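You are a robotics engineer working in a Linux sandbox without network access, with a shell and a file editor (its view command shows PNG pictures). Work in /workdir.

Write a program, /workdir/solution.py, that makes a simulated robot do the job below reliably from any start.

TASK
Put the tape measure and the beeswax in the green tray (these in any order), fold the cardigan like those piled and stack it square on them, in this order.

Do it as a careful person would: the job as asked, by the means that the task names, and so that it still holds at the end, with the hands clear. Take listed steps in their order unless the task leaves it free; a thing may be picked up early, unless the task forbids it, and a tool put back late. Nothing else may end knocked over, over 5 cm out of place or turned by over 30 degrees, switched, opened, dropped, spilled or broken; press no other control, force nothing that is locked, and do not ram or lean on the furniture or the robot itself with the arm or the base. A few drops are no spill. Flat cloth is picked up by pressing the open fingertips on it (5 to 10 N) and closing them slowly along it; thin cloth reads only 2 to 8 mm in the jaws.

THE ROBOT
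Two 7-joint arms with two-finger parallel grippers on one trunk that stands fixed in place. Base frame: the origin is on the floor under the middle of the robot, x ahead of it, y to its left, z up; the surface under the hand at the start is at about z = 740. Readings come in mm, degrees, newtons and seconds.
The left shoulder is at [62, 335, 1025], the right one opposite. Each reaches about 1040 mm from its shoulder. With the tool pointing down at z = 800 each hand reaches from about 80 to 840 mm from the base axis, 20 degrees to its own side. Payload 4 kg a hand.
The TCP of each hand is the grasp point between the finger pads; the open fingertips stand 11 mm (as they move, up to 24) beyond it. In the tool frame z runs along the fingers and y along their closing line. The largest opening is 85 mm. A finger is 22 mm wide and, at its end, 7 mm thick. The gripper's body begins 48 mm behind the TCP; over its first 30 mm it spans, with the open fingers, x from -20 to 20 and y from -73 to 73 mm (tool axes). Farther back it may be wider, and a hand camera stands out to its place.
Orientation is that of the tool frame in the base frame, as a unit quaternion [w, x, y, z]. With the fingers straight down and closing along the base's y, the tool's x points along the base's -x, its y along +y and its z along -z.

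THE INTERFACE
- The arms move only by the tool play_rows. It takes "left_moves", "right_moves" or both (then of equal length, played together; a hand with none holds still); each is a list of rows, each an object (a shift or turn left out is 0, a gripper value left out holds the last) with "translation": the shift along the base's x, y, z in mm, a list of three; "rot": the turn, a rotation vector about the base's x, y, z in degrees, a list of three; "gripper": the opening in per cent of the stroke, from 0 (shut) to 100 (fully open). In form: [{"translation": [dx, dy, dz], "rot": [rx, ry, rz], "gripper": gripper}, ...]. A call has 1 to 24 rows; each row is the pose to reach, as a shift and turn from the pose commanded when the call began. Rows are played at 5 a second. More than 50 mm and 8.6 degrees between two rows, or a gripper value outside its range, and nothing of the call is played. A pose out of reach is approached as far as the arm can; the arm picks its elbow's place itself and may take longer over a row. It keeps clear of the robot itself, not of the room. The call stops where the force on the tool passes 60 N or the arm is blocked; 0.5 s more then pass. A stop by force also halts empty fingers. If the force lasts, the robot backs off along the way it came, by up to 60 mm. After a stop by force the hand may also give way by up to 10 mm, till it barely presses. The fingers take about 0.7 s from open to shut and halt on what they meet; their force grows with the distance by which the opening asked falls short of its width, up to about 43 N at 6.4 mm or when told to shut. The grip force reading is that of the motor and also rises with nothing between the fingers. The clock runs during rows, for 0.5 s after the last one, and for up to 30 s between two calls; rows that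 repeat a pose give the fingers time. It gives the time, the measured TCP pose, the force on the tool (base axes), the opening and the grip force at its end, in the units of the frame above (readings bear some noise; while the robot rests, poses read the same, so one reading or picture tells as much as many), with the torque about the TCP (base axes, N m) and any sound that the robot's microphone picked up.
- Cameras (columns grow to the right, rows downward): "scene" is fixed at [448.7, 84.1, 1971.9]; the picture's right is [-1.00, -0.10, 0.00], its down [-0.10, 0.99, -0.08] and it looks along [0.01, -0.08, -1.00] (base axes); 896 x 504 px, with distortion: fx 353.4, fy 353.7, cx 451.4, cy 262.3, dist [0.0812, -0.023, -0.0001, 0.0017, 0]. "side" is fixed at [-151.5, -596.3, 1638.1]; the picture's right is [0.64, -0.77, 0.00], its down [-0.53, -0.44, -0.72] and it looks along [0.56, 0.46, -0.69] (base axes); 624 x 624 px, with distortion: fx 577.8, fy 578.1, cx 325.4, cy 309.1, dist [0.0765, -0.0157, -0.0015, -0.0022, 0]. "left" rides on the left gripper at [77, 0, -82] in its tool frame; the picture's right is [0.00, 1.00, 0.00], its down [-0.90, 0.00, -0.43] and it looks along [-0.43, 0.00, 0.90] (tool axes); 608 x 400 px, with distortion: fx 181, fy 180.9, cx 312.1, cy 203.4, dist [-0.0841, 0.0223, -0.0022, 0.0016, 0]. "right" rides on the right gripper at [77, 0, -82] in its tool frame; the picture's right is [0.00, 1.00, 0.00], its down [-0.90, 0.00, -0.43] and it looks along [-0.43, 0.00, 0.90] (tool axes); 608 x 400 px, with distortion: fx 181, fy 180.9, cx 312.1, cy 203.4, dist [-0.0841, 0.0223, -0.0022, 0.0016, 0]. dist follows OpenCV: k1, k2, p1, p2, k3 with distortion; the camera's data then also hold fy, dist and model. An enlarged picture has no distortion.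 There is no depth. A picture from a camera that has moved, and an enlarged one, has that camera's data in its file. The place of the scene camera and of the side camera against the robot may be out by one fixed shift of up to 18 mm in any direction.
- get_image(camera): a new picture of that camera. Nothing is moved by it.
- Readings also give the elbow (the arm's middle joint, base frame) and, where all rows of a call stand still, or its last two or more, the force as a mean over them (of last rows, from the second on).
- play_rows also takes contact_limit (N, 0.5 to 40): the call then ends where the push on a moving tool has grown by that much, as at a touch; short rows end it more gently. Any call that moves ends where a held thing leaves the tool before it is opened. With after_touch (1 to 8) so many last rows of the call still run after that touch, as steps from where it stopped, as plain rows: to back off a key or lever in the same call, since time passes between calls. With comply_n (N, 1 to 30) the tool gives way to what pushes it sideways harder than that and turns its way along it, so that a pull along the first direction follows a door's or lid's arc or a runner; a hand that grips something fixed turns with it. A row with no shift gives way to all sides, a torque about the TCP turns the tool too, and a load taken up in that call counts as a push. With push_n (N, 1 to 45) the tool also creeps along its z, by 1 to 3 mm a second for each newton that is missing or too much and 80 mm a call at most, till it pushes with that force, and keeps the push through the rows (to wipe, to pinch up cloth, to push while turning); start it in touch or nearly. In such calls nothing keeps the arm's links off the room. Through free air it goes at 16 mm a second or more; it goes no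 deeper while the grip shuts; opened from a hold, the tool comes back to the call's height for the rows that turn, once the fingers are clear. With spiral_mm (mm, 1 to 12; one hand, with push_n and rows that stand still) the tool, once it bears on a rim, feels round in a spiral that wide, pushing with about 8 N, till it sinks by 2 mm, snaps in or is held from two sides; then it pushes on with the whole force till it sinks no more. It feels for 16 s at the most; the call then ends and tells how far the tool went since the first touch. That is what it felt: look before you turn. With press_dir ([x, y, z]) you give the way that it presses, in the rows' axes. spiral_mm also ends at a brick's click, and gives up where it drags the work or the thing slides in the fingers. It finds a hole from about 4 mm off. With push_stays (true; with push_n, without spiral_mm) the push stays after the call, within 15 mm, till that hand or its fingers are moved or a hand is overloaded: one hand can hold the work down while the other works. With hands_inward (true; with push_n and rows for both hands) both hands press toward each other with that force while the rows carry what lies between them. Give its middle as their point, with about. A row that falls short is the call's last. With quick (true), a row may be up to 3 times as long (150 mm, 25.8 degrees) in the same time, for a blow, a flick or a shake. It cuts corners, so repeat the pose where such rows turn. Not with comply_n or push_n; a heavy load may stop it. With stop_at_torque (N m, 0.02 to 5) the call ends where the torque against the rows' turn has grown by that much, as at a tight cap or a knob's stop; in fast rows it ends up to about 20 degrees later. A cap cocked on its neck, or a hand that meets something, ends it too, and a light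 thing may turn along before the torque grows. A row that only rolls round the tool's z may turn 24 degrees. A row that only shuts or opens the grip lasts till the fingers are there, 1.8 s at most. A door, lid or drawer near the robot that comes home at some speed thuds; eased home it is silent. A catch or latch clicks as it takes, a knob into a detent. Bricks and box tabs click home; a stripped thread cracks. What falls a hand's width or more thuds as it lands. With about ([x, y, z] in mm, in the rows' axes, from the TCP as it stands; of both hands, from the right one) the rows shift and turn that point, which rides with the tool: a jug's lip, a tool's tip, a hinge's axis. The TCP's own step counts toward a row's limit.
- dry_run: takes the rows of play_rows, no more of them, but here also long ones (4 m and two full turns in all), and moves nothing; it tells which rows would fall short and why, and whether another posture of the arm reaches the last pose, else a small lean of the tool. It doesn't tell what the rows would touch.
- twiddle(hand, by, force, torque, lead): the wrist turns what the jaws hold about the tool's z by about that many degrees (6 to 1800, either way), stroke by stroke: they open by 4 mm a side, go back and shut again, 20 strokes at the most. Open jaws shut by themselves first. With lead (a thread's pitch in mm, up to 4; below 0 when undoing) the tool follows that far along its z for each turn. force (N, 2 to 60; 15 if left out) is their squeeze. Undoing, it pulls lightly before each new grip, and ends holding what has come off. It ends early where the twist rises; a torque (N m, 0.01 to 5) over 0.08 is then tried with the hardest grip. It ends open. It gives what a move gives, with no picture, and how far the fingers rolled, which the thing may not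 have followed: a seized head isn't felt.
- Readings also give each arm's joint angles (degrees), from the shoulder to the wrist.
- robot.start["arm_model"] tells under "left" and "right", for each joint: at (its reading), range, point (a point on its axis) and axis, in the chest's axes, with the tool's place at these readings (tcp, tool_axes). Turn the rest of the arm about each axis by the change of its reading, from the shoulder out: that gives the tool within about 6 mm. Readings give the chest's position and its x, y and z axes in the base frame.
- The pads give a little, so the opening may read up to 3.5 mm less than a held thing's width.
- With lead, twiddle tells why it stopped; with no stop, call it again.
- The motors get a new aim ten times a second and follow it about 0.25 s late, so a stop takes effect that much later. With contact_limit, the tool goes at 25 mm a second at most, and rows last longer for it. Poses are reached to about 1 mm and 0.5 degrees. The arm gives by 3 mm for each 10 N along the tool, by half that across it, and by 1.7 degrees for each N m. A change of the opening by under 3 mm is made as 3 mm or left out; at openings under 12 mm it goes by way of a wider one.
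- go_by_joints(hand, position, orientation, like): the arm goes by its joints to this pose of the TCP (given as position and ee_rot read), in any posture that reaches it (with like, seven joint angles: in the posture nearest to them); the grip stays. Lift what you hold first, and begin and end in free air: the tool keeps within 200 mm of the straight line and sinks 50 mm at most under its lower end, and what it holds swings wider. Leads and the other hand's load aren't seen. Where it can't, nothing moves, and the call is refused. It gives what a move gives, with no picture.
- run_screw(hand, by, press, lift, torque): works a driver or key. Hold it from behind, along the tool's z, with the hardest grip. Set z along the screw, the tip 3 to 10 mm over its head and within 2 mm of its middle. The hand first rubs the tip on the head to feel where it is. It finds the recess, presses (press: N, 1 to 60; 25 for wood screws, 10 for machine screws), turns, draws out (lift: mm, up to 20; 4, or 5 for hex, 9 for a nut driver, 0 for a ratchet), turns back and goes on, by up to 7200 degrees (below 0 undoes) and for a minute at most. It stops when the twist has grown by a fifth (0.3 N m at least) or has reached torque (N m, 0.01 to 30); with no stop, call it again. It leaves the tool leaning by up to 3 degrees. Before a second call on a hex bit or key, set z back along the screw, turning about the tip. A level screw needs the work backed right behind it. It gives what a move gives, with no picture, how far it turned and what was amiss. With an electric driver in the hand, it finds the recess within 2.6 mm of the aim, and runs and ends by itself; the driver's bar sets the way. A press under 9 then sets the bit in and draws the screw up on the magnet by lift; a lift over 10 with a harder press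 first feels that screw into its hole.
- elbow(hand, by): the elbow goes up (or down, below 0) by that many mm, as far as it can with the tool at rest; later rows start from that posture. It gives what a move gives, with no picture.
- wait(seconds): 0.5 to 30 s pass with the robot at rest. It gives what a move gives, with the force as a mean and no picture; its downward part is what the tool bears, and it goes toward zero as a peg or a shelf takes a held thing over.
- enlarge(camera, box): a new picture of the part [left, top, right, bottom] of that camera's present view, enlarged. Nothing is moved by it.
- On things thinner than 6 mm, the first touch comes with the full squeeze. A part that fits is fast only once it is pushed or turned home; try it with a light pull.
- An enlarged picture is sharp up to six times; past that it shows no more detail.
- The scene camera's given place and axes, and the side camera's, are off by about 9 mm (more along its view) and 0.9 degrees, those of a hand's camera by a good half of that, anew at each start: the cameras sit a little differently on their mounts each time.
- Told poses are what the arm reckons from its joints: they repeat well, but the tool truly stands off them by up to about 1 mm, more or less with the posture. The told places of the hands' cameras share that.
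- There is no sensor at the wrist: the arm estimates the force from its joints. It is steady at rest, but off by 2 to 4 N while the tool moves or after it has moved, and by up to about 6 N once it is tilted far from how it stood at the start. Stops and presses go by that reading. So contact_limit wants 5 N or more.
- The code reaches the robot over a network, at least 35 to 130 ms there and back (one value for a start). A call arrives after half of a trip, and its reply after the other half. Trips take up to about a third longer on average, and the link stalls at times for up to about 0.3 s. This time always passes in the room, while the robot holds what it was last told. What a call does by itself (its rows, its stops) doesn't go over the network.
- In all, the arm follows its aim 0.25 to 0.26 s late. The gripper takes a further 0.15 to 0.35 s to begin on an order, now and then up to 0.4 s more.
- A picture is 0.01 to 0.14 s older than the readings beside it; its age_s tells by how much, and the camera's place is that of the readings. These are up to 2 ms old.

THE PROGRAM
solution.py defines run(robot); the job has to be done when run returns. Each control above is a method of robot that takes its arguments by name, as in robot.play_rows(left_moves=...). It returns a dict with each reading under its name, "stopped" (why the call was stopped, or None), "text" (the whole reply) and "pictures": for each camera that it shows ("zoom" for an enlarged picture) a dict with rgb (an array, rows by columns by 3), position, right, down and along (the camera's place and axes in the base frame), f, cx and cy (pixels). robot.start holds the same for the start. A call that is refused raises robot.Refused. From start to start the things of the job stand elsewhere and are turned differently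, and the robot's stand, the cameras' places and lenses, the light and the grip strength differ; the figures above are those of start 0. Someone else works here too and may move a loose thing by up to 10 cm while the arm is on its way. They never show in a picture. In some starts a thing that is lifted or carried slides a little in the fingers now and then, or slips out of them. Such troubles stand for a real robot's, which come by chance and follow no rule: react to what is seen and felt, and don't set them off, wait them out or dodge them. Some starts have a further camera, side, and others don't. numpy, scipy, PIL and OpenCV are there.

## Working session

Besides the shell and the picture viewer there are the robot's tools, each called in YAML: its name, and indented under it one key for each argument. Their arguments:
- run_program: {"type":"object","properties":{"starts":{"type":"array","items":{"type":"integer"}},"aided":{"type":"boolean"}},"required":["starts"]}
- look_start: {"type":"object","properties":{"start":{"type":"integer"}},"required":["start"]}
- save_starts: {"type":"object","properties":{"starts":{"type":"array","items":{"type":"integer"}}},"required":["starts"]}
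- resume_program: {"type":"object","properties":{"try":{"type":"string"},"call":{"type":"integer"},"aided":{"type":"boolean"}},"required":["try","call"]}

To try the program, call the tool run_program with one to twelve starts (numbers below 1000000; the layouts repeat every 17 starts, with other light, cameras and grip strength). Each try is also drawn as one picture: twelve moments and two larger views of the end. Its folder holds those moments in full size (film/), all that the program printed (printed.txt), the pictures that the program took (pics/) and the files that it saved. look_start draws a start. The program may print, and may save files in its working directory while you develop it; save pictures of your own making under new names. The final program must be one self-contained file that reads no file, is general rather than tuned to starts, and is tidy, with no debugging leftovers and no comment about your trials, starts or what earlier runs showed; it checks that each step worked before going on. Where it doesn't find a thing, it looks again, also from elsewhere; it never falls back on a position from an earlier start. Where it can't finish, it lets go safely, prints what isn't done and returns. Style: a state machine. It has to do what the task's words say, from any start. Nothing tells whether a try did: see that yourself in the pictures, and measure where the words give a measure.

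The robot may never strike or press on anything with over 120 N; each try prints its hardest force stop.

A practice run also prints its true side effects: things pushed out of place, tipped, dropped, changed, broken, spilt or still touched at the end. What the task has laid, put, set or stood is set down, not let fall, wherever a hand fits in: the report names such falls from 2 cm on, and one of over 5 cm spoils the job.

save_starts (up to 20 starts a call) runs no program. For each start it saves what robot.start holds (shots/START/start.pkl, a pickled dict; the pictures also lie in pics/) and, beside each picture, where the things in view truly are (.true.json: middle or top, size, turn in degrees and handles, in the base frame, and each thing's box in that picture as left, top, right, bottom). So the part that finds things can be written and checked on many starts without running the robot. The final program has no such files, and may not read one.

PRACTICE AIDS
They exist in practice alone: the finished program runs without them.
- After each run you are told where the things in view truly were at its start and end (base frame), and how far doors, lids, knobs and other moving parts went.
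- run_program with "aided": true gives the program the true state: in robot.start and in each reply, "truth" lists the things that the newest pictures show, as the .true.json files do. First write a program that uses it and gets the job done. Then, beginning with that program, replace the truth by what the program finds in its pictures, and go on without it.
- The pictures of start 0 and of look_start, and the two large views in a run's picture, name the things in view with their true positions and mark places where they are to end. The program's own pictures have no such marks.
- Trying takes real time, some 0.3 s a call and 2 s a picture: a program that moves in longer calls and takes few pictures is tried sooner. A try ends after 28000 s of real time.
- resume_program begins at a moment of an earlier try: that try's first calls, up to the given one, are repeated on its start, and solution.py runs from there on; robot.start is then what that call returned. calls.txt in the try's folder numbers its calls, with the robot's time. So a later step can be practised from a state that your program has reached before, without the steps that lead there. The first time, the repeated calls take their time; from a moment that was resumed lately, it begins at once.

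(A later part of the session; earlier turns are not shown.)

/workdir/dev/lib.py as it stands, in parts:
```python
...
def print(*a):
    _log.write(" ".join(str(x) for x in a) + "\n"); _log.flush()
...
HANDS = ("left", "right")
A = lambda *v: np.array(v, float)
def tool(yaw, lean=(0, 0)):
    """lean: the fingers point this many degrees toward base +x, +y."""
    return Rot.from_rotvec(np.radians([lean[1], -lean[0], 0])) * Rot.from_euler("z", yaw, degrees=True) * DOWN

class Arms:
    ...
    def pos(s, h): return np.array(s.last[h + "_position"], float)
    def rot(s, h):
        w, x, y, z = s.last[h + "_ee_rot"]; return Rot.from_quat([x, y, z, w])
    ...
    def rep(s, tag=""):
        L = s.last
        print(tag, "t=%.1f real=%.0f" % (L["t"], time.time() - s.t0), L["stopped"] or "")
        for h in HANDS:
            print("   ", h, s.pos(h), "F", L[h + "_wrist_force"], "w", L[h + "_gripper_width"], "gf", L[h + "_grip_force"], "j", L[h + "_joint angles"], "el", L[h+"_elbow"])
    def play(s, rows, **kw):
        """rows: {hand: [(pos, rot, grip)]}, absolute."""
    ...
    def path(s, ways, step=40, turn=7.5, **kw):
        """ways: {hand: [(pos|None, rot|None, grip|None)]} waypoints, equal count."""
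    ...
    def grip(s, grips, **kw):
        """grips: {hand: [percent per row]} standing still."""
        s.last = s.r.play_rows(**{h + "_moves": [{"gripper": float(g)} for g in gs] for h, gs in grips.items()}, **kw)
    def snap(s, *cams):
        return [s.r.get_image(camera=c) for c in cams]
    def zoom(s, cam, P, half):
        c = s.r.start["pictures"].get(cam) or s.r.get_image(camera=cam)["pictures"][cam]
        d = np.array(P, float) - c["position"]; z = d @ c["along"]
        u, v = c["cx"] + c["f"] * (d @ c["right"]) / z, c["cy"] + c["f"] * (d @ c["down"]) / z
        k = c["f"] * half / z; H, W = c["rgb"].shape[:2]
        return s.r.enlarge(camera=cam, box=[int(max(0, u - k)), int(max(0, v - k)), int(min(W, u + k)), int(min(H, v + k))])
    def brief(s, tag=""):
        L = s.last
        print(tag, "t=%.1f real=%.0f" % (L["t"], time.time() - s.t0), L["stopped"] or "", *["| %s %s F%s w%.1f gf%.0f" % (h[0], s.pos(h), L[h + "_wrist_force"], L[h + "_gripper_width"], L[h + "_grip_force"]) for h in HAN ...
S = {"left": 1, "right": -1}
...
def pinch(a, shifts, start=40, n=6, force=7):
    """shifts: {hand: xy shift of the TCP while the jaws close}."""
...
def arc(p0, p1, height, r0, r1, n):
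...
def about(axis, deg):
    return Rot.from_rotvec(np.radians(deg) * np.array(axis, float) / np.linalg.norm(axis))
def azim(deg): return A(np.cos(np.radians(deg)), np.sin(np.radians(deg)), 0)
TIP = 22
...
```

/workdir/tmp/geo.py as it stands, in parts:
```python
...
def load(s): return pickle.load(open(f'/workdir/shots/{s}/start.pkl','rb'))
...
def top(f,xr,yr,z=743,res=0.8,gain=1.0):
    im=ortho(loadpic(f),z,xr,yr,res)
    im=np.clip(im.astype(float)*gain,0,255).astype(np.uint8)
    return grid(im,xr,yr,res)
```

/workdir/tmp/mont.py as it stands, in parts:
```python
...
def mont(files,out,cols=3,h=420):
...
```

View /workdir/tmp/a.png

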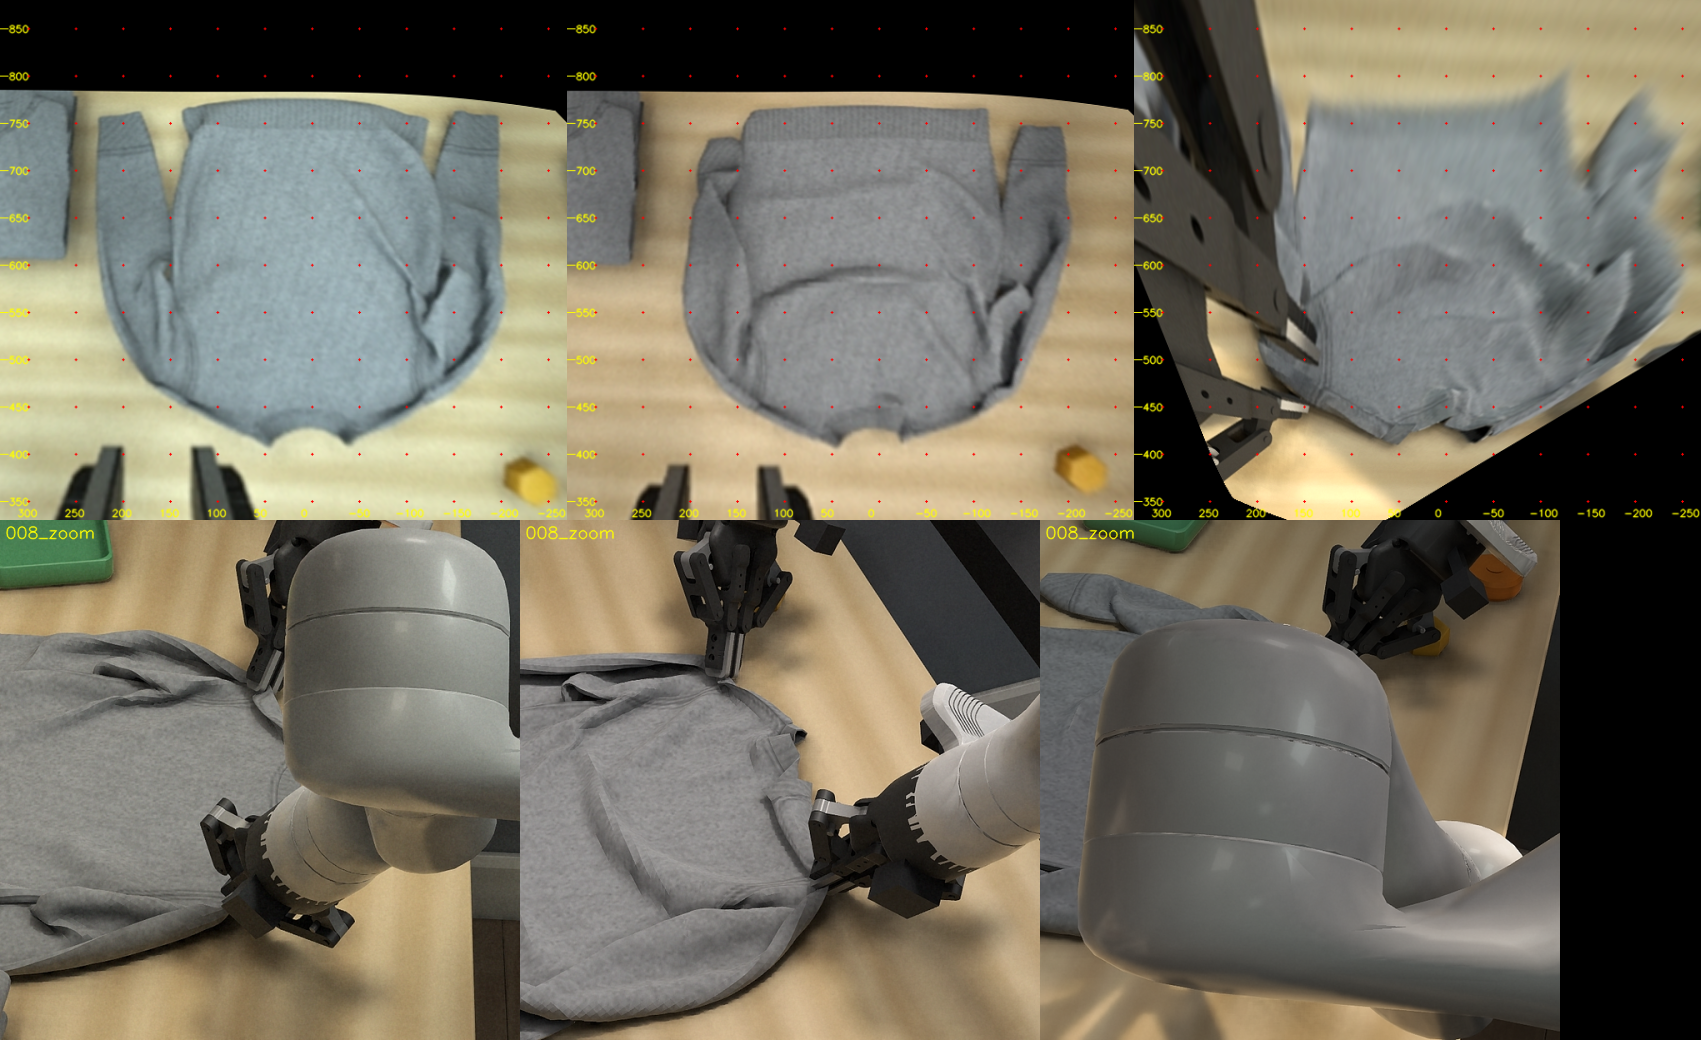

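View /workdir/runs/006_start4/film.png

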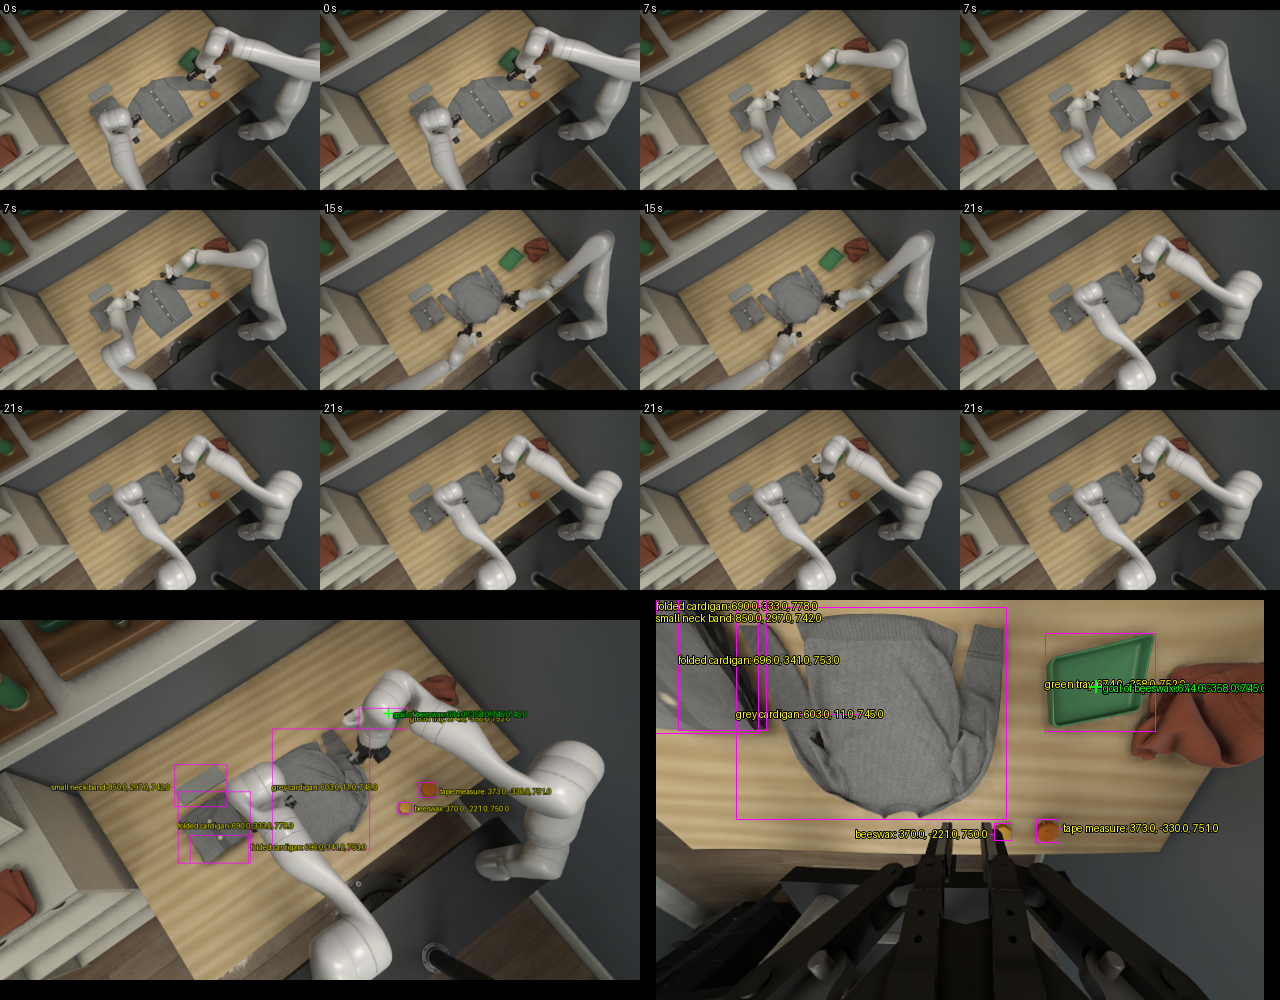

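```bash
cd /workdir; cat dev/e4.py; cat runs/006_start15/log.txt | cut -c1-420; cat runs/006_start4/calls.txt | cut -c1-150; ls runs/005_start*/pics | grep png | tr '\n' ' '
```

```text
def park(a, h):
    a.path({h: [(A(480, 10 + S[h] * 300, 1000), tool(S[h] * 180), None)]}, step=48, turn=8.4)
def overfold(a, h, x, v0, v1, height, lean, z0=767, start=40):
    s = S[h]; G = A(x, 10 + s * v0, z0)
    a.path({h: [(G + A(0, 0, 60), tool(s * 180), start), (G, None, None)]}, step=48, turn=8.4)
    pinch(a, {h: (0, -s * start * 0.3)}, start=start); a.brief("shut")
    a.play({h: arc(a.pos(h), A(x, 10 + s * v1, 780), height, tool(s * 180), tool(s * 180, (0, s * lean)), 10)}); a.brief("over")
    a.snap(h)
    a.grip({h: [35]})
    a.path({h: [(a.pos(h) + A(0, -s * 15, 35), None, None), (A(520, 10 + s * 60, 1000), tool(s * 180), None)]}, step=48, turn=8.4)
    a.snap(h); park(a, h)
def run(robot):
    a = Arms(robot)
    var = {8: 4, 26: 1, 25: 15, 15: 13, -4: 7}[int(frame(a)[0][1])]
    if var == 4:
        flip(a); a.snap("left"); park(a, "right")
        overfold(a, "left", 680, 122, -15, 60, 15)
        overfold(a, "right", 680, 122, -15, 60, 15)
    if var == 7:
        flip(a); a.snap("left")
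        G = {h: A(675, 10 + S[h] * 122, 767) for h in HANDS}
        a.path({h: [(G[h] + A(0, 0, 60), tool(S[h] * 180), 40), (G[h], None, None)] for h in HANDS}, step=48, turn=8.4)
        pinch(a, {h: (0, -S[h] * 12) for h in HANDS}); a.brief("shut")
        a.play({h: arc(a.pos(h), A(675, 10 + S[h] * 14, 780), 45, tool(S[h] * 180), tool(S[h] * 180, (0, -S[h] * 48)), 12) for h in HANDS}); a.rep("over")
        a.snap("left", "side")
        a.grip({h: [22] for h in HANDS})
        a.path({h: [(a.pos(h) + A(0, S[h] * 25, 50), None, None), (A(500, 10 + S[h] * 170, 1000), tool(S[h] * 180), None)] for h in HANDS}, step=48, turn=8.4)
        a.snap("left")
    if var == 1:
        flip(a, V=140); a.snap("left"); park(a, "right")
        overfold(a, "left", 470, 185, -5, 80, 15, z0=769, start=50)
        overfold(a, "right", 470, 185, -5, 80, 15, z0=769, start=50)
    if var in (13, 15):
        neck, u, v, ang = frame(a)
        V = 88
        def R(h, roll, spin):
            return tool(S[h] * 180, (0, -S[h] * roll)) * Rot.from_euler("z", S[h] * spin * SG, degrees=True)
        # the top end of the ridge (+x) has to turn up
        SG = 1
        if (R("left", 90, 90).apply([1, 0, 0]))[2] < 0: SG = -1
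        for h in HANDS:
            G = neck - 42 * u + S[h] * V * v
            o = "right" if h == "left" else "left"
            if h == "left": a.path({"right": [(A(520, -300, 1000), tool(-100), None), (None, tool(-180), None)]}, step=48, turn=8.4)
            a.path({h: [(G + A(-100, S[h] * 60, 200), tool(S[h] * 100), 60), (G + A(0, 0, 80), tool(S[h] * 180 + ang), 60), (G + A(0, 0, 24), None, None)]}, step=48, turn=8.4)
            pinch(a, {h: -S[h] * 23 * v}, start=60); a.brief("shut")
            if h == "left": a.path({h: [(a.pos(h) + A(0, 12, 6), R(h, 35, 0), None)]})
        D = 82
        W = lambda h, x, z: A(x, 10 + S[h] * D, z)
        a.path({h: [(W(h, 650, 810), R(h, 40, 0), None), (W(h, 600, 950), R(h, 80, 45), None), (W(h, 640, 1135), R(h, 90, 90), None), (None, None, None), (None, None, None)] for h in HANDS}, step=35); a.rep("hang")
        a.snap("side", "scene", "left")
        if var == 13:
            a.path({h: [(W(h, 690, 1130), None, None), (W(h, 650, 1080), None, None), (W(h, 500, 930), R(h, 80, 130), None), (W(h, 350, 800), R(h, 55, 170), None), (W(h, 335, 785), None, None)] for h in HANDS}, step=28); a.rep("laid")
        else:
            a.path({h: [(W(h, 340, 1130), None, None), (W(h, 380, 1080), None, None), (W(h, 530, 930), R(h, 80, 50), None), (W(h, 680, 800), R(h, 55, 10), None), (W(h, 695, 785), None, None)] for h in HANDS}, step=28); a.rep("laid")
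        a.snap("side")
        a.grip({h: [25] for h in HANDS})
        a.path({h: [(a.pos(h) + A(0, S[h] * 40, 40), None, None), (A(500, 10 + S[h] * 170, 1000), R(h, 20, 90 if var == 13 else 0), None), (None, tool(S[h] * 180), None)] for h in HANDS}, step=48, turn=8.4)
        a.snap("left")
    a.snap("side")
above t=4.3 real=8 
    left [635.4 176.7 767.8] F [1.6, -1.4, -0.5] w 38.4 gf 0.1 j [-3.9, 51.7, -17.7, 88.5, -5.1, 29.7, 59.7] el [388.0, 358.0, 1287.0]
    right [ 661.3 -136.7  767.2] F [0.7, 0.3, 1.4] w 38.4 gf 0.0 j [0.1, 56.1, -17.5, 77.4, -4.9, 38.4, 65.4] el [408.0, -334.8, 1261.0]
shut t=6.9 real=37  | l [628.5 169.3 766.9] F[2.3, -0.1, 7.0] w2.8 gf38 | r [ 651.1 -131.3  767.1] F[1.3, 0.6, 7.9] w3.2 gf17
hang t=10.5 real=74 
    left [ 774.4  158.4 1071. ] F [0.7, -1.4, 0.0] w 2.8 gf 37.9 j [-29.7, 47.1, -55.4, 78.3, -3.5, 23.1, 93.1] el [321.1, 488.1, 1315.0]
    right [ 776.4 -138.7 1072.7] F [-1.4, 3.5, 0.0] w 2.8 gf 16.1 j [-26.0, 45.5, -51.2, 78.4, -10.2, 21.4, 96.6] el [322.9, -467.1, 1323.1]
laid t=14.9 real=116 
    left [455.1 159.2 772.8] F [0.3, -0.3, -0.2] w 2.8 gf 38.1 j [-32.9, 64.3, -41.9, 142.0, 12.1, -40.0, 130.1] el [373.1, 541.1, 1211.2]
    right [ 455.1 -138.9  772.4] F [0.9, 3.0, 3.6] w 2.8 gf 16.4 j [-29.1, 64.9, -43.5, 141.7, 6.8, -42.1, 131.7] el [388.0, -520.0, 1207.0]
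MISSED left [ 540.  160. 1020.] [437.9 159.5 778.7] [-33.6, 64.9, -43.2, 145.3, 9.4, -43.0, 133.0] ['left hand out of reach, approached as far as the arm can: row 1 (row 1: joint 4 at its end (1 is at the shoulder); short by 19.0 mm and 0.0 degrees)', 'right hand out of reach, approached as far as the arm can: row 1 (row 1: joint 4 at its end (1 is at the shoulder); short by 17.0 mm and 0.0 degrees)', "left joints al
MISSED right [ 540. -140. 1020.] [ 436.9 -139.5  779. ] [-31.7, 67.7, -48.8, 145.1, -0.4, -45.4, 140.2] ['left hand out of reach, approached as far as the arm can: row 1 (row 1: joint 4 at its end (1 is at the shoulder); short by 19.0 mm and 0.0 degrees)', 'right hand out of reach, approached as far as the arm can: row 1 (row 1: joint 4 at its end (1 is at the shoulder); short by 17.0 mm and 0.0 degrees)', "left join
away t=17.4 real=145 
    left [437.9 159.5 778.7] F [0.7, -0.5, -1.7] w 21.6 gf 0.1 j [-33.6, 64.9, -43.2, 145.3, 9.4, -43.0, 133.0] el [372.0, 546.0, 1208.1]
    right [ 436.9 -139.5  779. ] F [-0.7, 1.7, 1.4] w 20.8 gf 0.2 j [-31.7, 67.7, -48.8, 145.1, -0.4, -45.4, 140.2] el [386.2, -540.0, 1189.0]
1 4.0 s play_rows
2 6.6 s play_rows
3 10.2 s play_rows
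4 10.3 s get_image
5 14.7 s play_rows
6 14.8 s enlarge
7 16.0 s play_rows
8 21.1 s play_rows
9 21.2 s get_image
000_left.png 000_right.png 000_scene.png 000_side.png 011_left.png 018_left.png 021_left.png 028_right.png 031_right.png 034_side.png 000_left.png 000_right.png 000_scene.png 000_side.png 012_side.png 013_scene.png 014_left.png 016_side.png 020_left.png 021_side.png 000_left.png 000_right.png 000_scene.png 000_side.png 013_side.png 014_scene.png 015_left.png 017_side.png 021_left.png 022_side.png 000_left.png 000_right.png 000_scene.png 000_side.png 011_left.png 018_left.png 021_left.png 028_right.png 031_right.png 034_side.png 000_left.png 000_right.png 000_scene.png 000_side.png 011_left.png 017_left.png 018_side.png 022_left.png 023_side.png 
```

```bash
cd /workdir/tmp; python3 -c "
from geo import *; from mont import mont
ims=[]
for f in ('011_left','021_left','031_right'):
    ims.append(top(f'../runs/005_start1/pics/{f}.png',(330,800),(-250,270),res=0.9,gain=1.3))
for f in ('018_left','028_right','034_side'):
    ims.append(f'../runs/005_start1/pics/{f}.png')
mont(ims,'a.png',3,450)
"; python3 -c "
import json
for t in json.load(open('/workdir/shots/4/pics/000_scene.true.json')): print(t)
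" | cut -c1-700
```

```text
time_s
things
```

View /workdir/tmp/a.png

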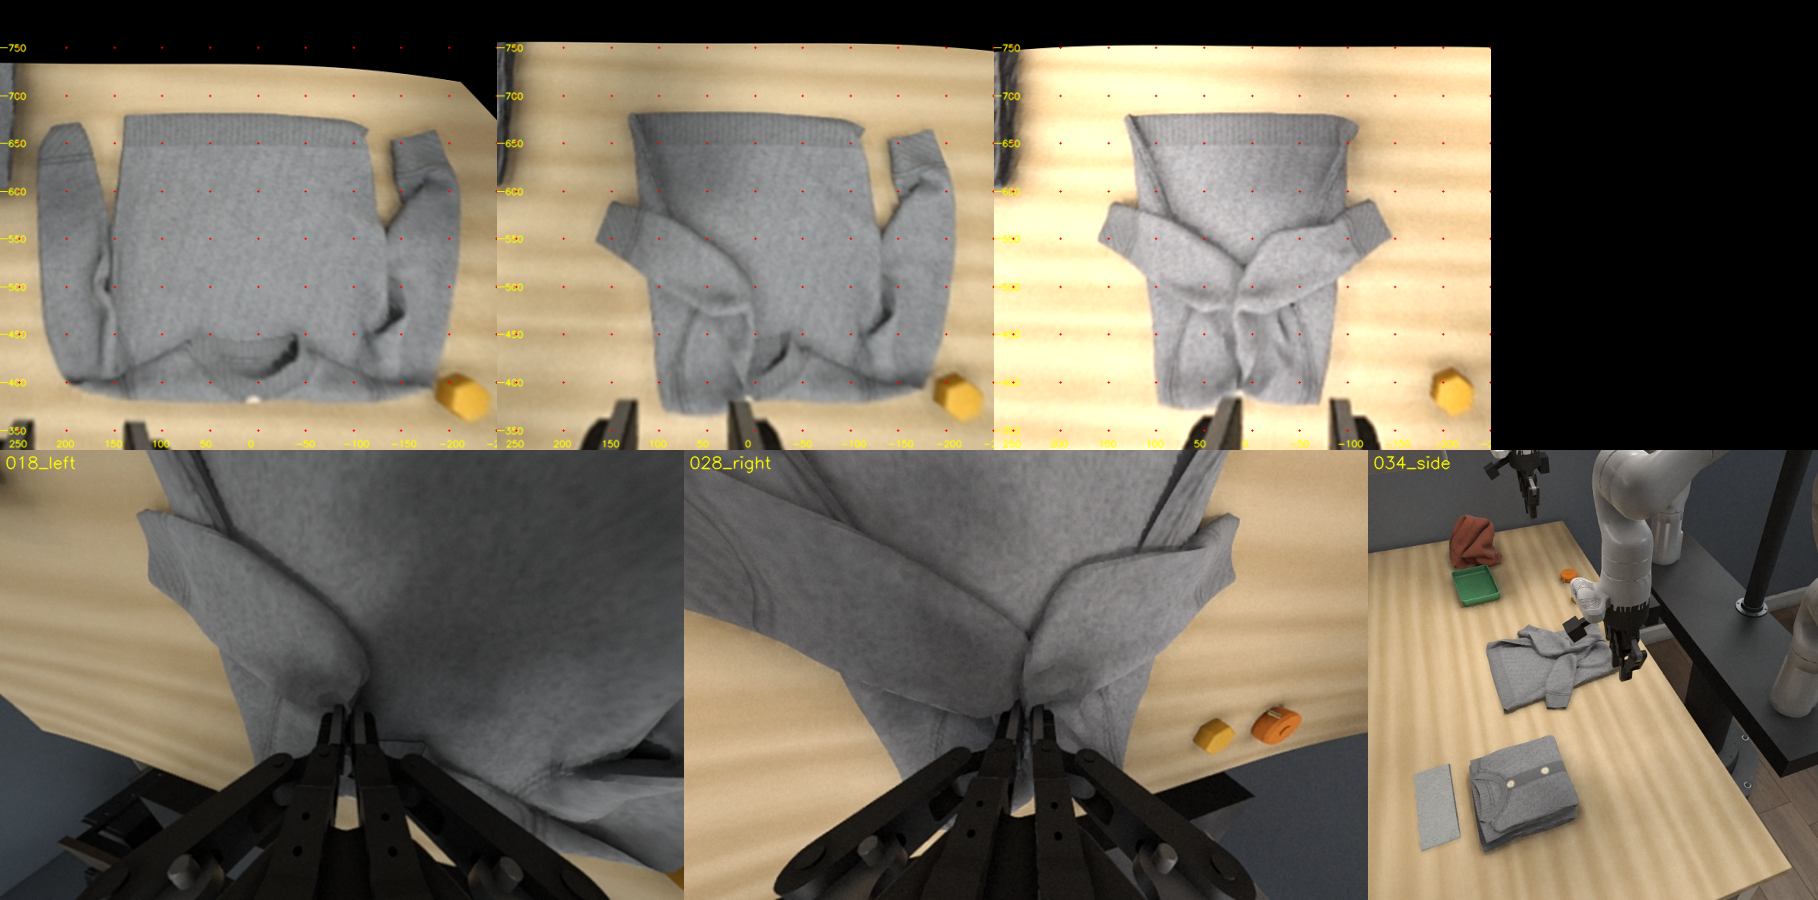

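```bash
cd /workdir; python3 - <<'E'
import re
s=open('dev/lib.py').read()
s+='''
SH = {"left": A(62, 335, 1025), "right": A(62, -335, 1025)}
def hand(h, yaw, side=0, pitch=0):
    """yaw: tool yaw; side: lean about the closing axis; pitch: lean about the ridge."""
    return about(azim(yaw), pitch) * about(azim(yaw + 90), side) * tool(yaw)
def span(h, tip, R): return np.linalg.norm(tip - R.apply([0, 0, 310 + TIP]) - SH[h])
def reach(h, tip, yaw, far=690):
    for k in range(0, 41, 2):
        for sd in (k, -k):
            if span(h, tip, hand(h, yaw, sd)) < far: return sd
    return min((40, -40), key=lambda sd: span(h, tip, hand(h, yaw, sd)))
def pose(tip, R, g=None): return (tip - R.apply([0, 0, TIP]), R, g)
def tipof(a, h): return a.pos(h) + a.rot(h).apply([0, 0, TIP])
def toward(d, deg):
    """turn that swings the fingers from straight down toward the level direction d."""
    return about(np.cross([0, 0, -1], d), deg)
def fold1(a, h, P, yaw0, Q, yaw1, height, opening=45, pitch=15, zend=756, inward=None, n=10, slide=0.28):
    P = A(P[0], P[1], 744); Q = A(Q[0], Q[1], zend)
    R0 = hand(h, yaw0, reach(h, P, yaw0))
    c = azim(yaw0 + 90); c = c * np.sign(c @ (Q - P))
    a.path({h: [pose(P + A(0, 0, 70), R0, opening), pose(P + A(0, 0, 4), R0)]}, step=48, turn=8.4)
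    pinch(a, {h: opening * slide * c}, start=opening); a.brief("shut")
    d = (P - Q); d[2] = 0; d /= np.linalg.norm(d)
    R1 = toward(d, pitch) * hand(h, yaw1, reach(h, Q, yaw1))
    a.play({h: [pose(p, r) for p, r, _ in arc(tipof(a, h), Q, height, R0, R1, n)]}); a.brief("over")
    a.grip({h: [30]})
    a.path({h: [(a.pos(h) - 15 * d + A(0, 0, 20), None, None), (a.pos(h) - 15 * d + A(0, 0, 70), None, None)]}, step=48, turn=8.4)
def look(a, h, x=530, y=5, z=1000):
    a.path({h: [(A(x, y, z), tool(S[h] * 180), None)]}, step=48, turn=8.4); a.snap(h)
def park(a, h, y0=5):
    a.path({h: [(A(480, y0 + S[h] * 300, 1000), tool(S[h] * 180), None)]}, step=48, turn=8.4)
'''
open('dev/lib.py','w').write(s)
E
cat > dev/e6.py <<'E'
def run(robot):
    a = Arms(robot)
    park(a, "right")
    fold1(a, "left", (746, 204), 90, (480, 45), 150, 100, opening=40, n=13); look(a, "left", y=60)
    fold1(a, "left", (540, 188), 180, (540, -12), 180, 75, opening=50); look(a, "left", y=60)
    fold1(a, "left", (735, 121), 180, (735, 35), 180, 45, opening=40, n=8); look(a, "left", y=60)
    park(a, "left")
    fold1(a, "right", (746, -173), -90, (480, -40), -145, 100, opening=40, n=13); look(a, "right", y=-50)
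    fold1(a, "right", (540, -175), -180, (540, 10), -180, 75, opening=50); look(a, "right", y=-50)
    fold1(a, "right", (735, -113), -180, (735, -30), -180, 45, opening=40, n=8); look(a, "right", y=0)
    a.snap("side")
E
cat dev/lib.py dev/e6.py > solution.py
```

```text
(no output)
```

resume_program:
  try: "006_start4"
  call: 9

```text
start 4: the program ran to its end; ended at 103 s after 45 calls; force stops 0; side effects: none; picture: runs/007_start4/film.png
truly, at the start (base frame, mm): tape measure middle [373.0, -330.0, 751.0], turned 28.0 degrees; green tray top [674.0, -358.0, 745.0], turned 12.0 degrees; beeswax middle [370.0, -221.0, 750.0], turned 85.0 degrees; grey cardigan middle [524.0, 10.0, 742.0], its own corners (two of the hem, then the upper outer ends) [[428.0, 365.0, 746.0], [418.0, -342.0, 746.0], [663.0, -156.0, 741.0], [668.0, 172.0, 741.0]], the middle of its top edge [707.0, 8.0, 742.0], 100% lying open; folded cardigan middle [690.0, 333.0, 778.0], turned -89.0 degrees; folded cardigan middle [696.0, 341.0, 753.0], turned -91.0 degrees; green tray middle [674.0, -358.0, 752.0], turned 12.0 degrees
truly, at the end (base frame, mm): tape measure middle [373.0, -330.0, 751.0], turned 28.0 degrees; green tray top [674.0, -358.0, 745.0], turned 12.0 degrees; beeswax middle [370.0, -221.0, 750.0], turned 85.0 degrees; grey cardigan middle [567.0, 0.0, 750.0], its own corners (two of the hem, then the upper outer ends) [[488.0, 27.0, 748.0], [485.0, -30.0, 754.0], [469.0, -32.0, 752.0], [468.0, 16.0, 748.0]], the middle of its top edge [421.0, 13.0, 742.0], 43% lying open; folded cardigan middle [690.0, 333.0, 778.0], turned -89.0 degrees; folded cardigan middle [696.0, 341.0, 753.0], turned -91.0 degrees
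```

```bash
cd /workdir/tmp; cat ../runs/007_start4/log.txt | cut -c1-200; cat > tops.py <<'E'
import sys
from geo import *; from mont import mont
d=sys.argv[1]; xr=(350,820); yr=(-240,260)
fs=sorted(f for f in glob.glob(f'../runs/{d}/pics/*.png') if ('left' in f or 'right' in f) and not f.split('/')[-1].startswith('000'))
print([f.split('/')[-1] for f in fs])
if len(sys.argv)>2: fs=[f for f in fs if f.split('/')[-1][:3] in sys.argv[2:]]
ims=[]
for f in fs:
    im=top(f,xr,yr,res=1.0,z=746); g=200/np.percentile(im,90); ims.append(top(f,xr,yr,res=1.0,gain=g,z=746))
mont(ims,'a.png',3,470)
E
python3 tops.py 007_start4
```

```text
shut t=28.7 real=18  | l [737.4 206.6 767. ] F[1.9, 1.0, 6.1] w2.4 gf30 | r [ 479.9 -295.4 1000. ] F[0.1, 0.6, -0.8] w21.1 gf0
over t=31.9 real=37  | l [472.9  41.7 772.1] F[0.9, 0.2, -0.2] w2.4 gf30 | r [ 480.1 -295.4  999.9] F[0.5, 0.4, -0.8] w21.1 gf0
shut t=40.9 real=80  | l [540.8 174.9 767.6] F[0.7, 1.4, 7.0] w4.8 gf18 | r [ 479.9 -295.4 1000. ] F[0.6, 0.5, -0.8] w21.1 gf0
over t=43.5 real=100  | l [539.  -19.1 773.8] F[2.4, 1.3, 0.8] w4.8 gf18 | r [ 480.  -295.4 1000. ] F[-0.3, -0.2, -0.6] w21.1 gf0
shut t=52.2 real=136  | l [736.  110.  767.2] F[-1.2, 1.9, 7.8] w1.9 gf30 | r [ 479.9 -295.2 1000. ] F[-0.9, -0.4, -1.3] w21.1 gf0
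over t=54.4 real=151  | l [729.3  29.  771. ] F[0.0, 0.6, 1.5] w1.9 gf30 | r [ 480.1 -295.2 1000. ] F[-0.8, -0.4, -1.3] w21.1 gf0
MISSED left [729.4  14.3 840.6] [727.7  15.  831.7] [33.7, 80.9, 56.4, 1.7, -37.8, 97.0, -28.5] ['left hand out of reach, approached as far as the arm can: row 3 (row 3: joint 4 at its end (1 is at th
shut t=70.0 real=197  | l [480.  304.9 999.9] F[0.2, 0.7, 0.4] w25.9 gf0 | r [ 738.2 -176.7  767.9] F[3.1, -0.6, 7.1] w1.9 gf30
over t=73.2 real=219  | l [480.1 304.9 999.8] F[0.1, 0.7, 0.2] w25.9 gf0 | r [472.5 -38.2 771.6] F[0.3, -0.9, 0.8] w2.4 gf30
shut t=82.7 real=265  | l [480.  304.9 999.9] F[0.2, 0.5, 0.1] w25.9 gf0 | r [ 541.4 -161.3  768.6] F[-0.4, -4.4, 6.5] w5.3 gf4
over t=85.3 real=284  | l [480.  304.8 999.9] F[0.1, 0.4, 0.3] w25.9 gf0 | r [538.8  17.2 773.3] F[-1.7, -0.2, 0.7] w1.9 gf30
shut t=94.3 real=326  | l [479.9 304.9 999.9] F[0.2, 0.7, 0.6] w25.9 gf0 | r [ 736.2 -102.6  766.5] F[-1.4, -1.9, 7.7] w2.9 gf30
over t=96.5 real=340  | l [480.1 304.8 999.9] F[0.2, 0.8, 0.6] w25.9 gf0 | r [729.9 -23.6 772.6] F[-1.4, 0.2, 0.1] w2.9 gf29
MISSED right [729.7  -8.9 842.1] [727.8 -10.  825.3] [33.9, 81.5, 47.5, 1.4, -28.9, 96.2, -29.0] ['right hand out of reach, approached as far as the arm can: row 3 (row 3: joint 4 at its end (1 is at 
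['013_left.png', '023_left.png', '032_left.png', '041_left.png', '051_right.png', '060_right.png', '070_right.png']
```

View /workdir/tmp/a.png

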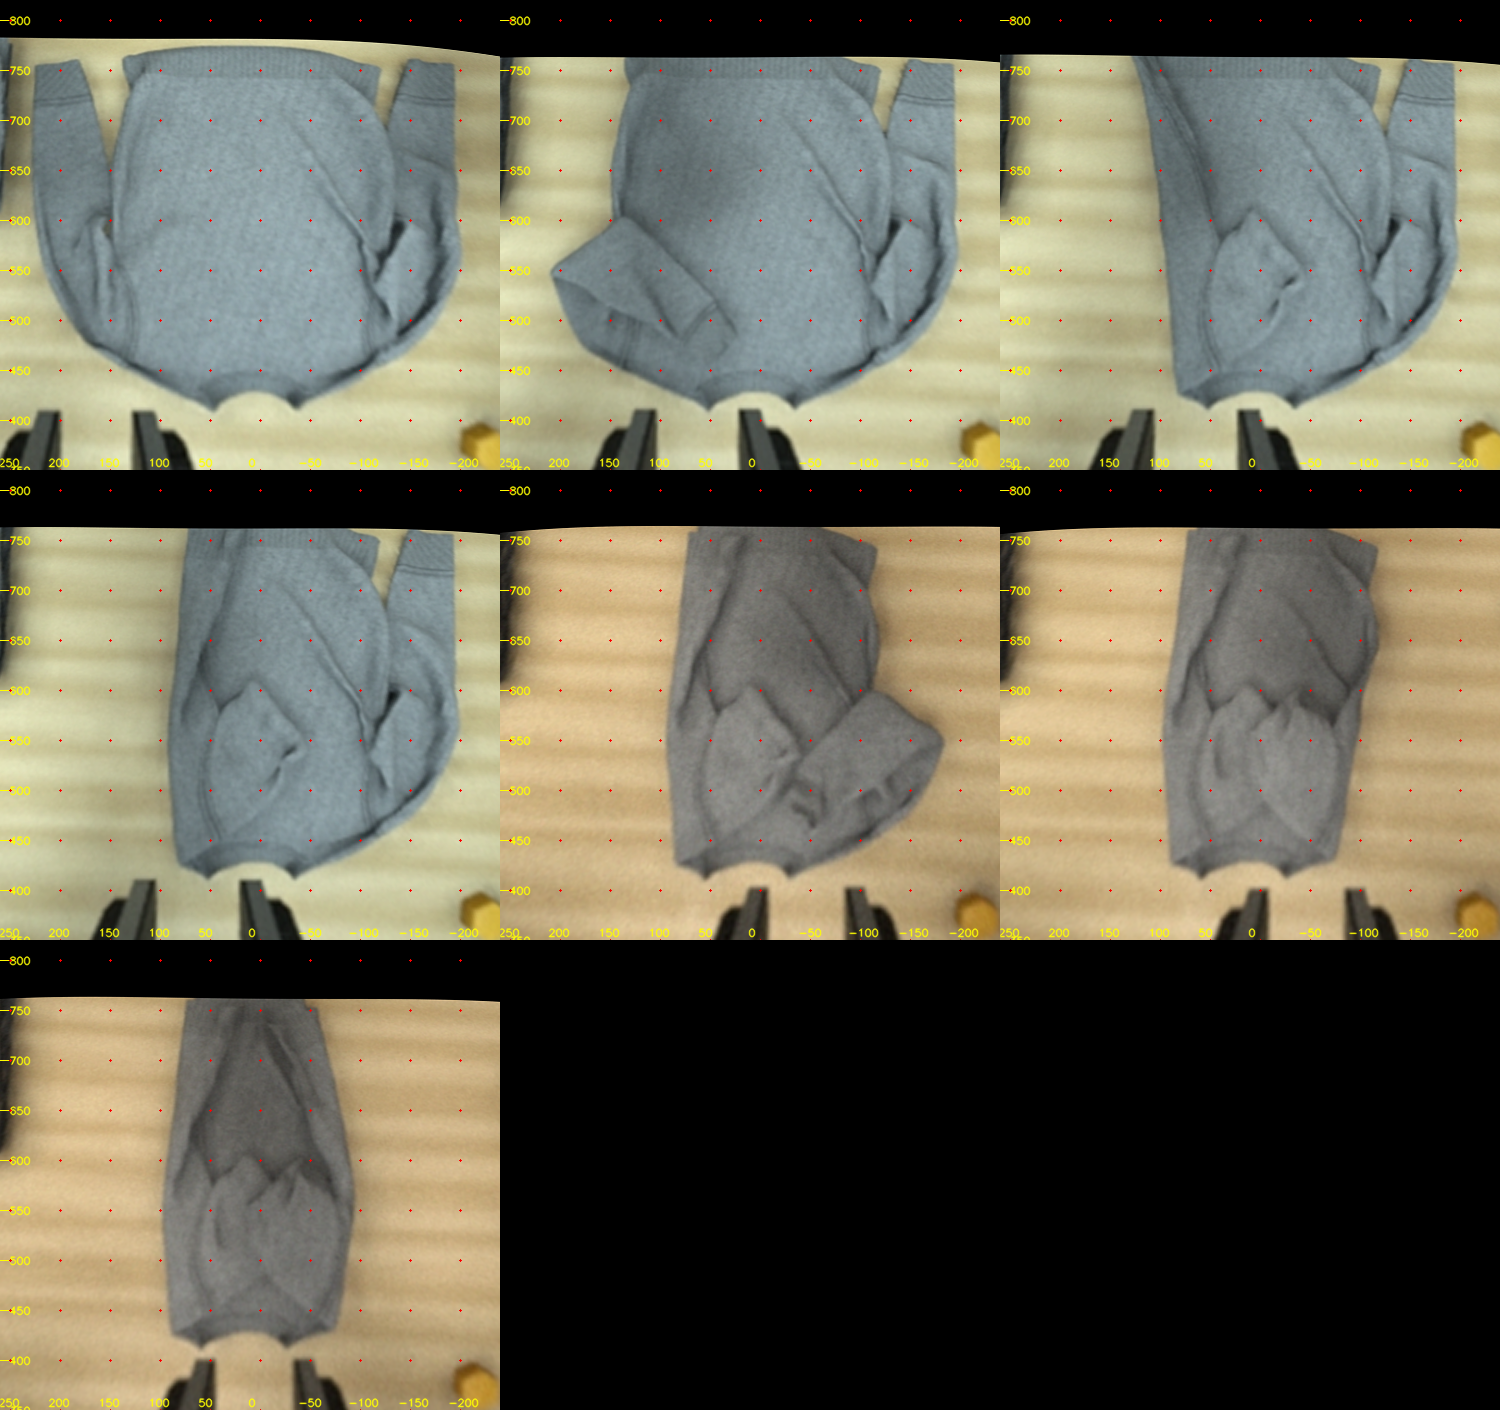

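```bash
cd /workdir; sed -i 's/(a.pos(h) - 15 \* d + A(0, 0, 20), None, None), (a.pos(h) - 15 \* d + A(0, 0, 70), None, None)/(a.pos(h) - 10 * d + A(-5, 0, 20), None, None), (a.pos(h) - 10 * d + A(-50, 0, 70), None, None)/' dev/lib.py
cat >> dev/lib.py <<'E'
def half(a, xh, yc, w, xe, slope=25, side=25, pitch=25, opening=40, end_h=18, top=0.75):
    R0, ridge, P, n = {}, {}, {}, {}
    for h in HANDS:
        s = S[h]
        n[h] = azim(s * slope)
        R0[h] = about(azim(s * slope), -s * side) * tool(s * (90 + slope))
        ridge[h] = azim(90 + s * slope)
        P[h] = A(xh, yc + s * w, 744)
        print(h, "span", span(h, P[h], R0[h]))
    a.path({h: [pose(P[h] + A(-60, S[h] * 30, 100), R0[h], opening), pose(P[h] + A(-5, 0, 30), R0[h]), pose(P[h] + A(0, 0, 5), R0[h])] for h in HANDS}, step=48, turn=8.4); a.rep("above")
    pinch(a, {h: -opening * 0.28 * n[h] for h in HANDS}, start=opening); a.brief("shut")
    tips = {h: tipof(a, h) for h in HANDS}
    L = (tips["left"][0] - xe) / 2
    def W(h, t, z, pit):
        phi = 180 * t
        R = about([0, 1, 0], -phi) * about(ridge[h], phi - pit) * R0[h]
        return pose(A(tips[h][0] + (xe - tips[h][0]) * t, tips[h][1], 742 + z), R)
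    a.path({h: [W(h, 0.1, 0.22 * L, 8), W(h, 0.25, 0.5 * L, 18), W(h, 0.42, top * L, pitch), W(h, 0.6, top * L, pitch), W(h, 0.8, 0.45 * L, pitch), W(h, 0.93, 0.23 * L, pitch), W(h, 1, end_h, pitch)] for h in HANDS}, step=30); a.rep("laid")
    a.grip({h: [22] for h in HANDS})
    a.path({h: [(a.pos(h) + A(-20, S[h] * 5, 20), None, None), (a.pos(h) + A(-20, S[h] * 40, 90), None, None), (A(480, yc + S[h] * (100 if h == "left" else 250), 980), tool(S[h] * 120), None)] for h in HANDS}, step=48, turn=8.4); a.rep("away")
def carry(a, G, E, opening=60, pitch=40, length=185):
    h = "left"; P = A(G[0], G[1], 744)
    R0 = hand(h, 90, reach(h, P, 90))
    a.path({h: [pose(P + A(0, 0, 70), R0, opening), pose(P + A(0, 0, 12), R0)]}, step=48, turn=8.4)
    pinch(a, {h: (-opening * 0.2, 0)}, start=opening); a.brief("shut")
    t = tipof(a, h); R1 = tool(90, (20, 0)); R2 = tool(90, (pitch, 0)); zt = 791
    a.path({h: [pose(t + A(-25, 0, 50), R0), pose(t + A(-110, 0, 170), R0), pose(t + A(-100, 0, 280), R1)]}, step=30); a.brief("up")
    a.zoom("side", t + A(-100, 0, 180), 200); a.snap("right")
    xs = E[0] + length + 25
    a.path({h: [pose(A(xs, E[1], zt + length + 40), R1), pose(A(xs, E[1], zt + length + 25), R2), (None, None, None)]}, step=35); a.brief("over")
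    a.zoom("side", A(700, 333, 860), 220)
    a.path({h: [pose(A(xs - 30, E[1], zt + length - 15), R2), pose(A(xs - 120, E[1], zt + length - 105), R2)]}, step=20)
    a.zoom("side", A(700, 333, 860), 220)
    a.path({h: [pose(A(E[0] + 20, E[1], zt + 30), R2), pose(A(E[0], E[1], zt + 16), R2)]}, step=20); a.rep("laid")
    a.zoom("side", A(700, 333, 800), 180)
    a.grip({h: [35]})
    a.path({h: [(a.pos(h) + A(-35, 0, 22), None, None), (a.pos(h) + A(-35, 0, 100), None, None), (A(600, 333, 980), tool(120), None), (None, tool(180), None)]}, step=48, turn=8.4); a.snap(h)
    park(a, h, -100); a.zoom("side", A(690, 333, 800), 150)
E
cat > dev/e7.py <<'E'
def run(robot):
    a = Arms(robot)
    park(a, "right")
    fold1(a, "left", (746, 204), 90, (480, 45), 150, 100, opening=40, n=13)
    fold1(a, "left", (540, 188), 180, (540, -2), 180, 75, opening=50)
    fold1(a, "left", (735, 121), 180, (735, 62), 180, 45, opening=40, n=8)
    park(a, "left")
    fold1(a, "right", (746, -173), -90, (480, -40), -145, 100, opening=40, n=13)
    fold1(a, "right", (540, -175), -180, (540, 8), -180, 75, opening=50)
    fold1(a, "right", (735, -113), -180, (735, -56), -180, 45, opening=40, n=8); look(a, "right", x=570, y=-20, z=1010)
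    a.path({h: [(A(560, 5 + S[h] * 200, 950), tool(S[h] * 140), None)] for h in HANDS}, step=48, turn=8.4)
    half(a, 757, 5, 62, 440)
    look(a, "left", x=470, y=40, z=950)
    a.path({"right": [(A(400, -250, 900), tool(-90, (0, 35)), None)]}, step=48, turn=8.4)
    carry(a, (590, 5), (612, 333))
E
cat dev/lib.py dev/e7.py > solution.py
```

```text
(no output)
```

resume_program:
  try: "006_start4"
  call: 9

```text
start 4: the program ran to its end; ended at 142 s after 64 calls; force stops 0; side effects: none; picture: runs/008_start4/film.png
truly, at the start (base frame, mm): tape measure middle [373.0, -330.0, 751.0], turned 28.0 degrees; green tray top [674.0, -358.0, 745.0], turned 12.0 degrees; beeswax middle [370.0, -221.0, 750.0], turned 85.0 degrees; grey cardigan middle [524.0, 10.0, 742.0], its own corners (two of the hem, then the upper outer ends) [[428.0, 365.0, 746.0], [418.0, -342.0, 746.0], [663.0, -156.0, 741.0], [668.0, 172.0, 741.0]], the middle of its top edge [707.0, 8.0, 742.0], 100% lying open; folded cardigan middle [690.0, 333.0, 778.0], turned -89.0 degrees; folded cardigan middle [696.0, 341.0, 753.0], turned -91.0 degrees; green tray middle [674.0, -358.0, 752.0], turned 12.0 degrees
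truly, at the end (base frame, mm): tape measure middle [373.0, -330.0, 751.0], turned 28.0 degrees; green tray top [674.0, -358.0, 745.0], turned 12.0 degrees; beeswax middle [370.0, -221.0, 750.0], turned 85.0 degrees; grey cardigan middle [720.0, 304.0, 791.0], its own corners (two of the hem, then the upper outer ends) [[649.0, 237.0, 766.0], [687.0, 177.0, 748.0], [811.0, 300.0, 762.0], [789.0, 343.0, 772.0]], the middle of its top edge [790.0, 355.0, 777.0], 29% lying open; green tray middle [674.0, -358.0, 752.0], turned 12.0 degrees; folded cardigan middle [690.0, 333.0, 778.0], turned -89.0 degrees; folded cardigan middle [696.0, 341.0, 753.0], turned -91.0 degrees; orange shorts middle [625.0, -545.0, 782.0], its own corners (two of the hem, then the upper outer ends) [[577.0, -517.0, 741.0], [611.0, -601.0, 741.0], [663.0, -569.0, 744.0], [662.0, -520.0, 741.0]], the middle of its top edge [699.0, -525.0, 742.0], 19% lying open
```

```bash
cd /workdir/tmp; cat ../runs/008_start4/log.txt | tail -n +13 | cut -c1-200; ls ../runs/008_start4/pics/*.png | xargs -n1 basename | tr '\n' ' '; python3 -c "
from geo import *; from mont import mont
fs=sorted(glob.glob('../runs/008_start4/pics/*.png'))
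fs=[f for f in fs if int(f.split('/')[-1][:3])>14]
ims=[top(fs[0],(350,820),(-240,260),res=1,gain=1.2),top(fs[1],(350,700),(-170,180),res=0.8,gain=1.2)]+fs[2:]
mont(ims,'a.png',3,450)"
```

```text
left span 651.4205327986459
right span 653.6554466999542
above t=96.5 real=327 
    left [753.1  75.1 770. ] F [-1.5, -0.2, 2.2] w 34.1 gf 0.6 j [17.1, 64.6, 13.1, 55.7, -41.7, 51.6, 75.9] el [425.9, 224.0, 1204.0]
    right [753.9 -64.9 769.4] F [-0.6, 0.2, 1.0] w 33.6 gf 0.5 j [11.7, 65.0, -3.0, 54.3, -22.9, 47.4, 65.8] el [434.0, -258.0, 1203.0]
shut t=99.1 real=343  | l [745.6  69.4 770.3] F[-0.4, 1.0, 6.2] w2.9 gf30 | r [746.9 -58.2 769.9] F[0.6, -1.8, 6.4] w0.0 gf21
laid t=103.2 real=381 
    left [433.9  72.8 774.7] F [-0.5, 0.9, 3.8] w 2.9 gf 29.8 j [-17.2, 54.3, -47.3, 127.8, -33.3, -11.5, 145.3] el [382.0, 436.9, 1274.1]
    right [434.8 -61.4 771.3] F [1.2, 0.0, -0.6] w 0.0 gf 20.8 j [-10.9, 51.3, -40.0, 126.6, -2.2, -8.7, 111.4] el [378.2, -399.1, 1291.1]
away t=112.0 real=449 
    left [479.  105.2 979.7] F [-0.3, 0.7, -1.2] w 18.7 gf 0.0 j [45.1, 26.8, 25.9, 86.2, -11.8, 69.9, 42.5] el [200.3, 198.0, 1398.8]
    right [ 479.2 -244.4  981.3] F [0.3, 0.7, -1.0] w 18.7 gf 0.0 j [3.5, 20.2, -10.7, 94.6, 4.0, 65.5, 44.4] el [204.0, -326.9, 1420.0]
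shut t=121.9 real=493  | l [580.4   4.6 772.5] F[2.4, 0.8, 6.8] w6.0 gf21 | r [ 400.  -249.9  899.5] F[0.9, -1.3, -0.7] w18.7 gf0
up t=124.7 real=533  | l [ 470.6    4.7 1046.8] F[0.1, -1.3, -1.6] w5.5 gf21 | r [ 400.1 -249.8  899.4] F[0.5, -1.1, -0.7] w18.7 gf0
over t=129.5 real=583  | l [ 807.5  333.7 1017.7] F[-0.6, -1.2, -0.6] w5.3 gf20 | r [ 400.1 -249.9  899.4] F[0.3, -1.6, -0.8] w18.7 gf0
laid t=134.5 real=632 
    left [598.6 332.8 824.3] F [0.2, -0.9, 2.4] w 5.3 gf 20.7 j [-9.7, 37.7, -12.3, 127.0, -14.0, -25.4, 107.5] el [311.9, 378.2, 1359.0]
    right [ 400.1 -249.9  899.5] F [-0.1, -1.5, -0.9] w 18.7 gf 0.0 j [-50.2, 33.2, -47.9, 119.0, -15.5, 42.9, 108.7] el [198.9, -509.0, 1378.9]
014_left.png 059_right.png 070_left.png 077_side.png 078_zoom.png 079_right.png 081_side.png 082_zoom.png 085_side.png 086_zoom.png 088_side.png 089_zoom.png 093_left.png 095_side.png 096_zoom.png 
```

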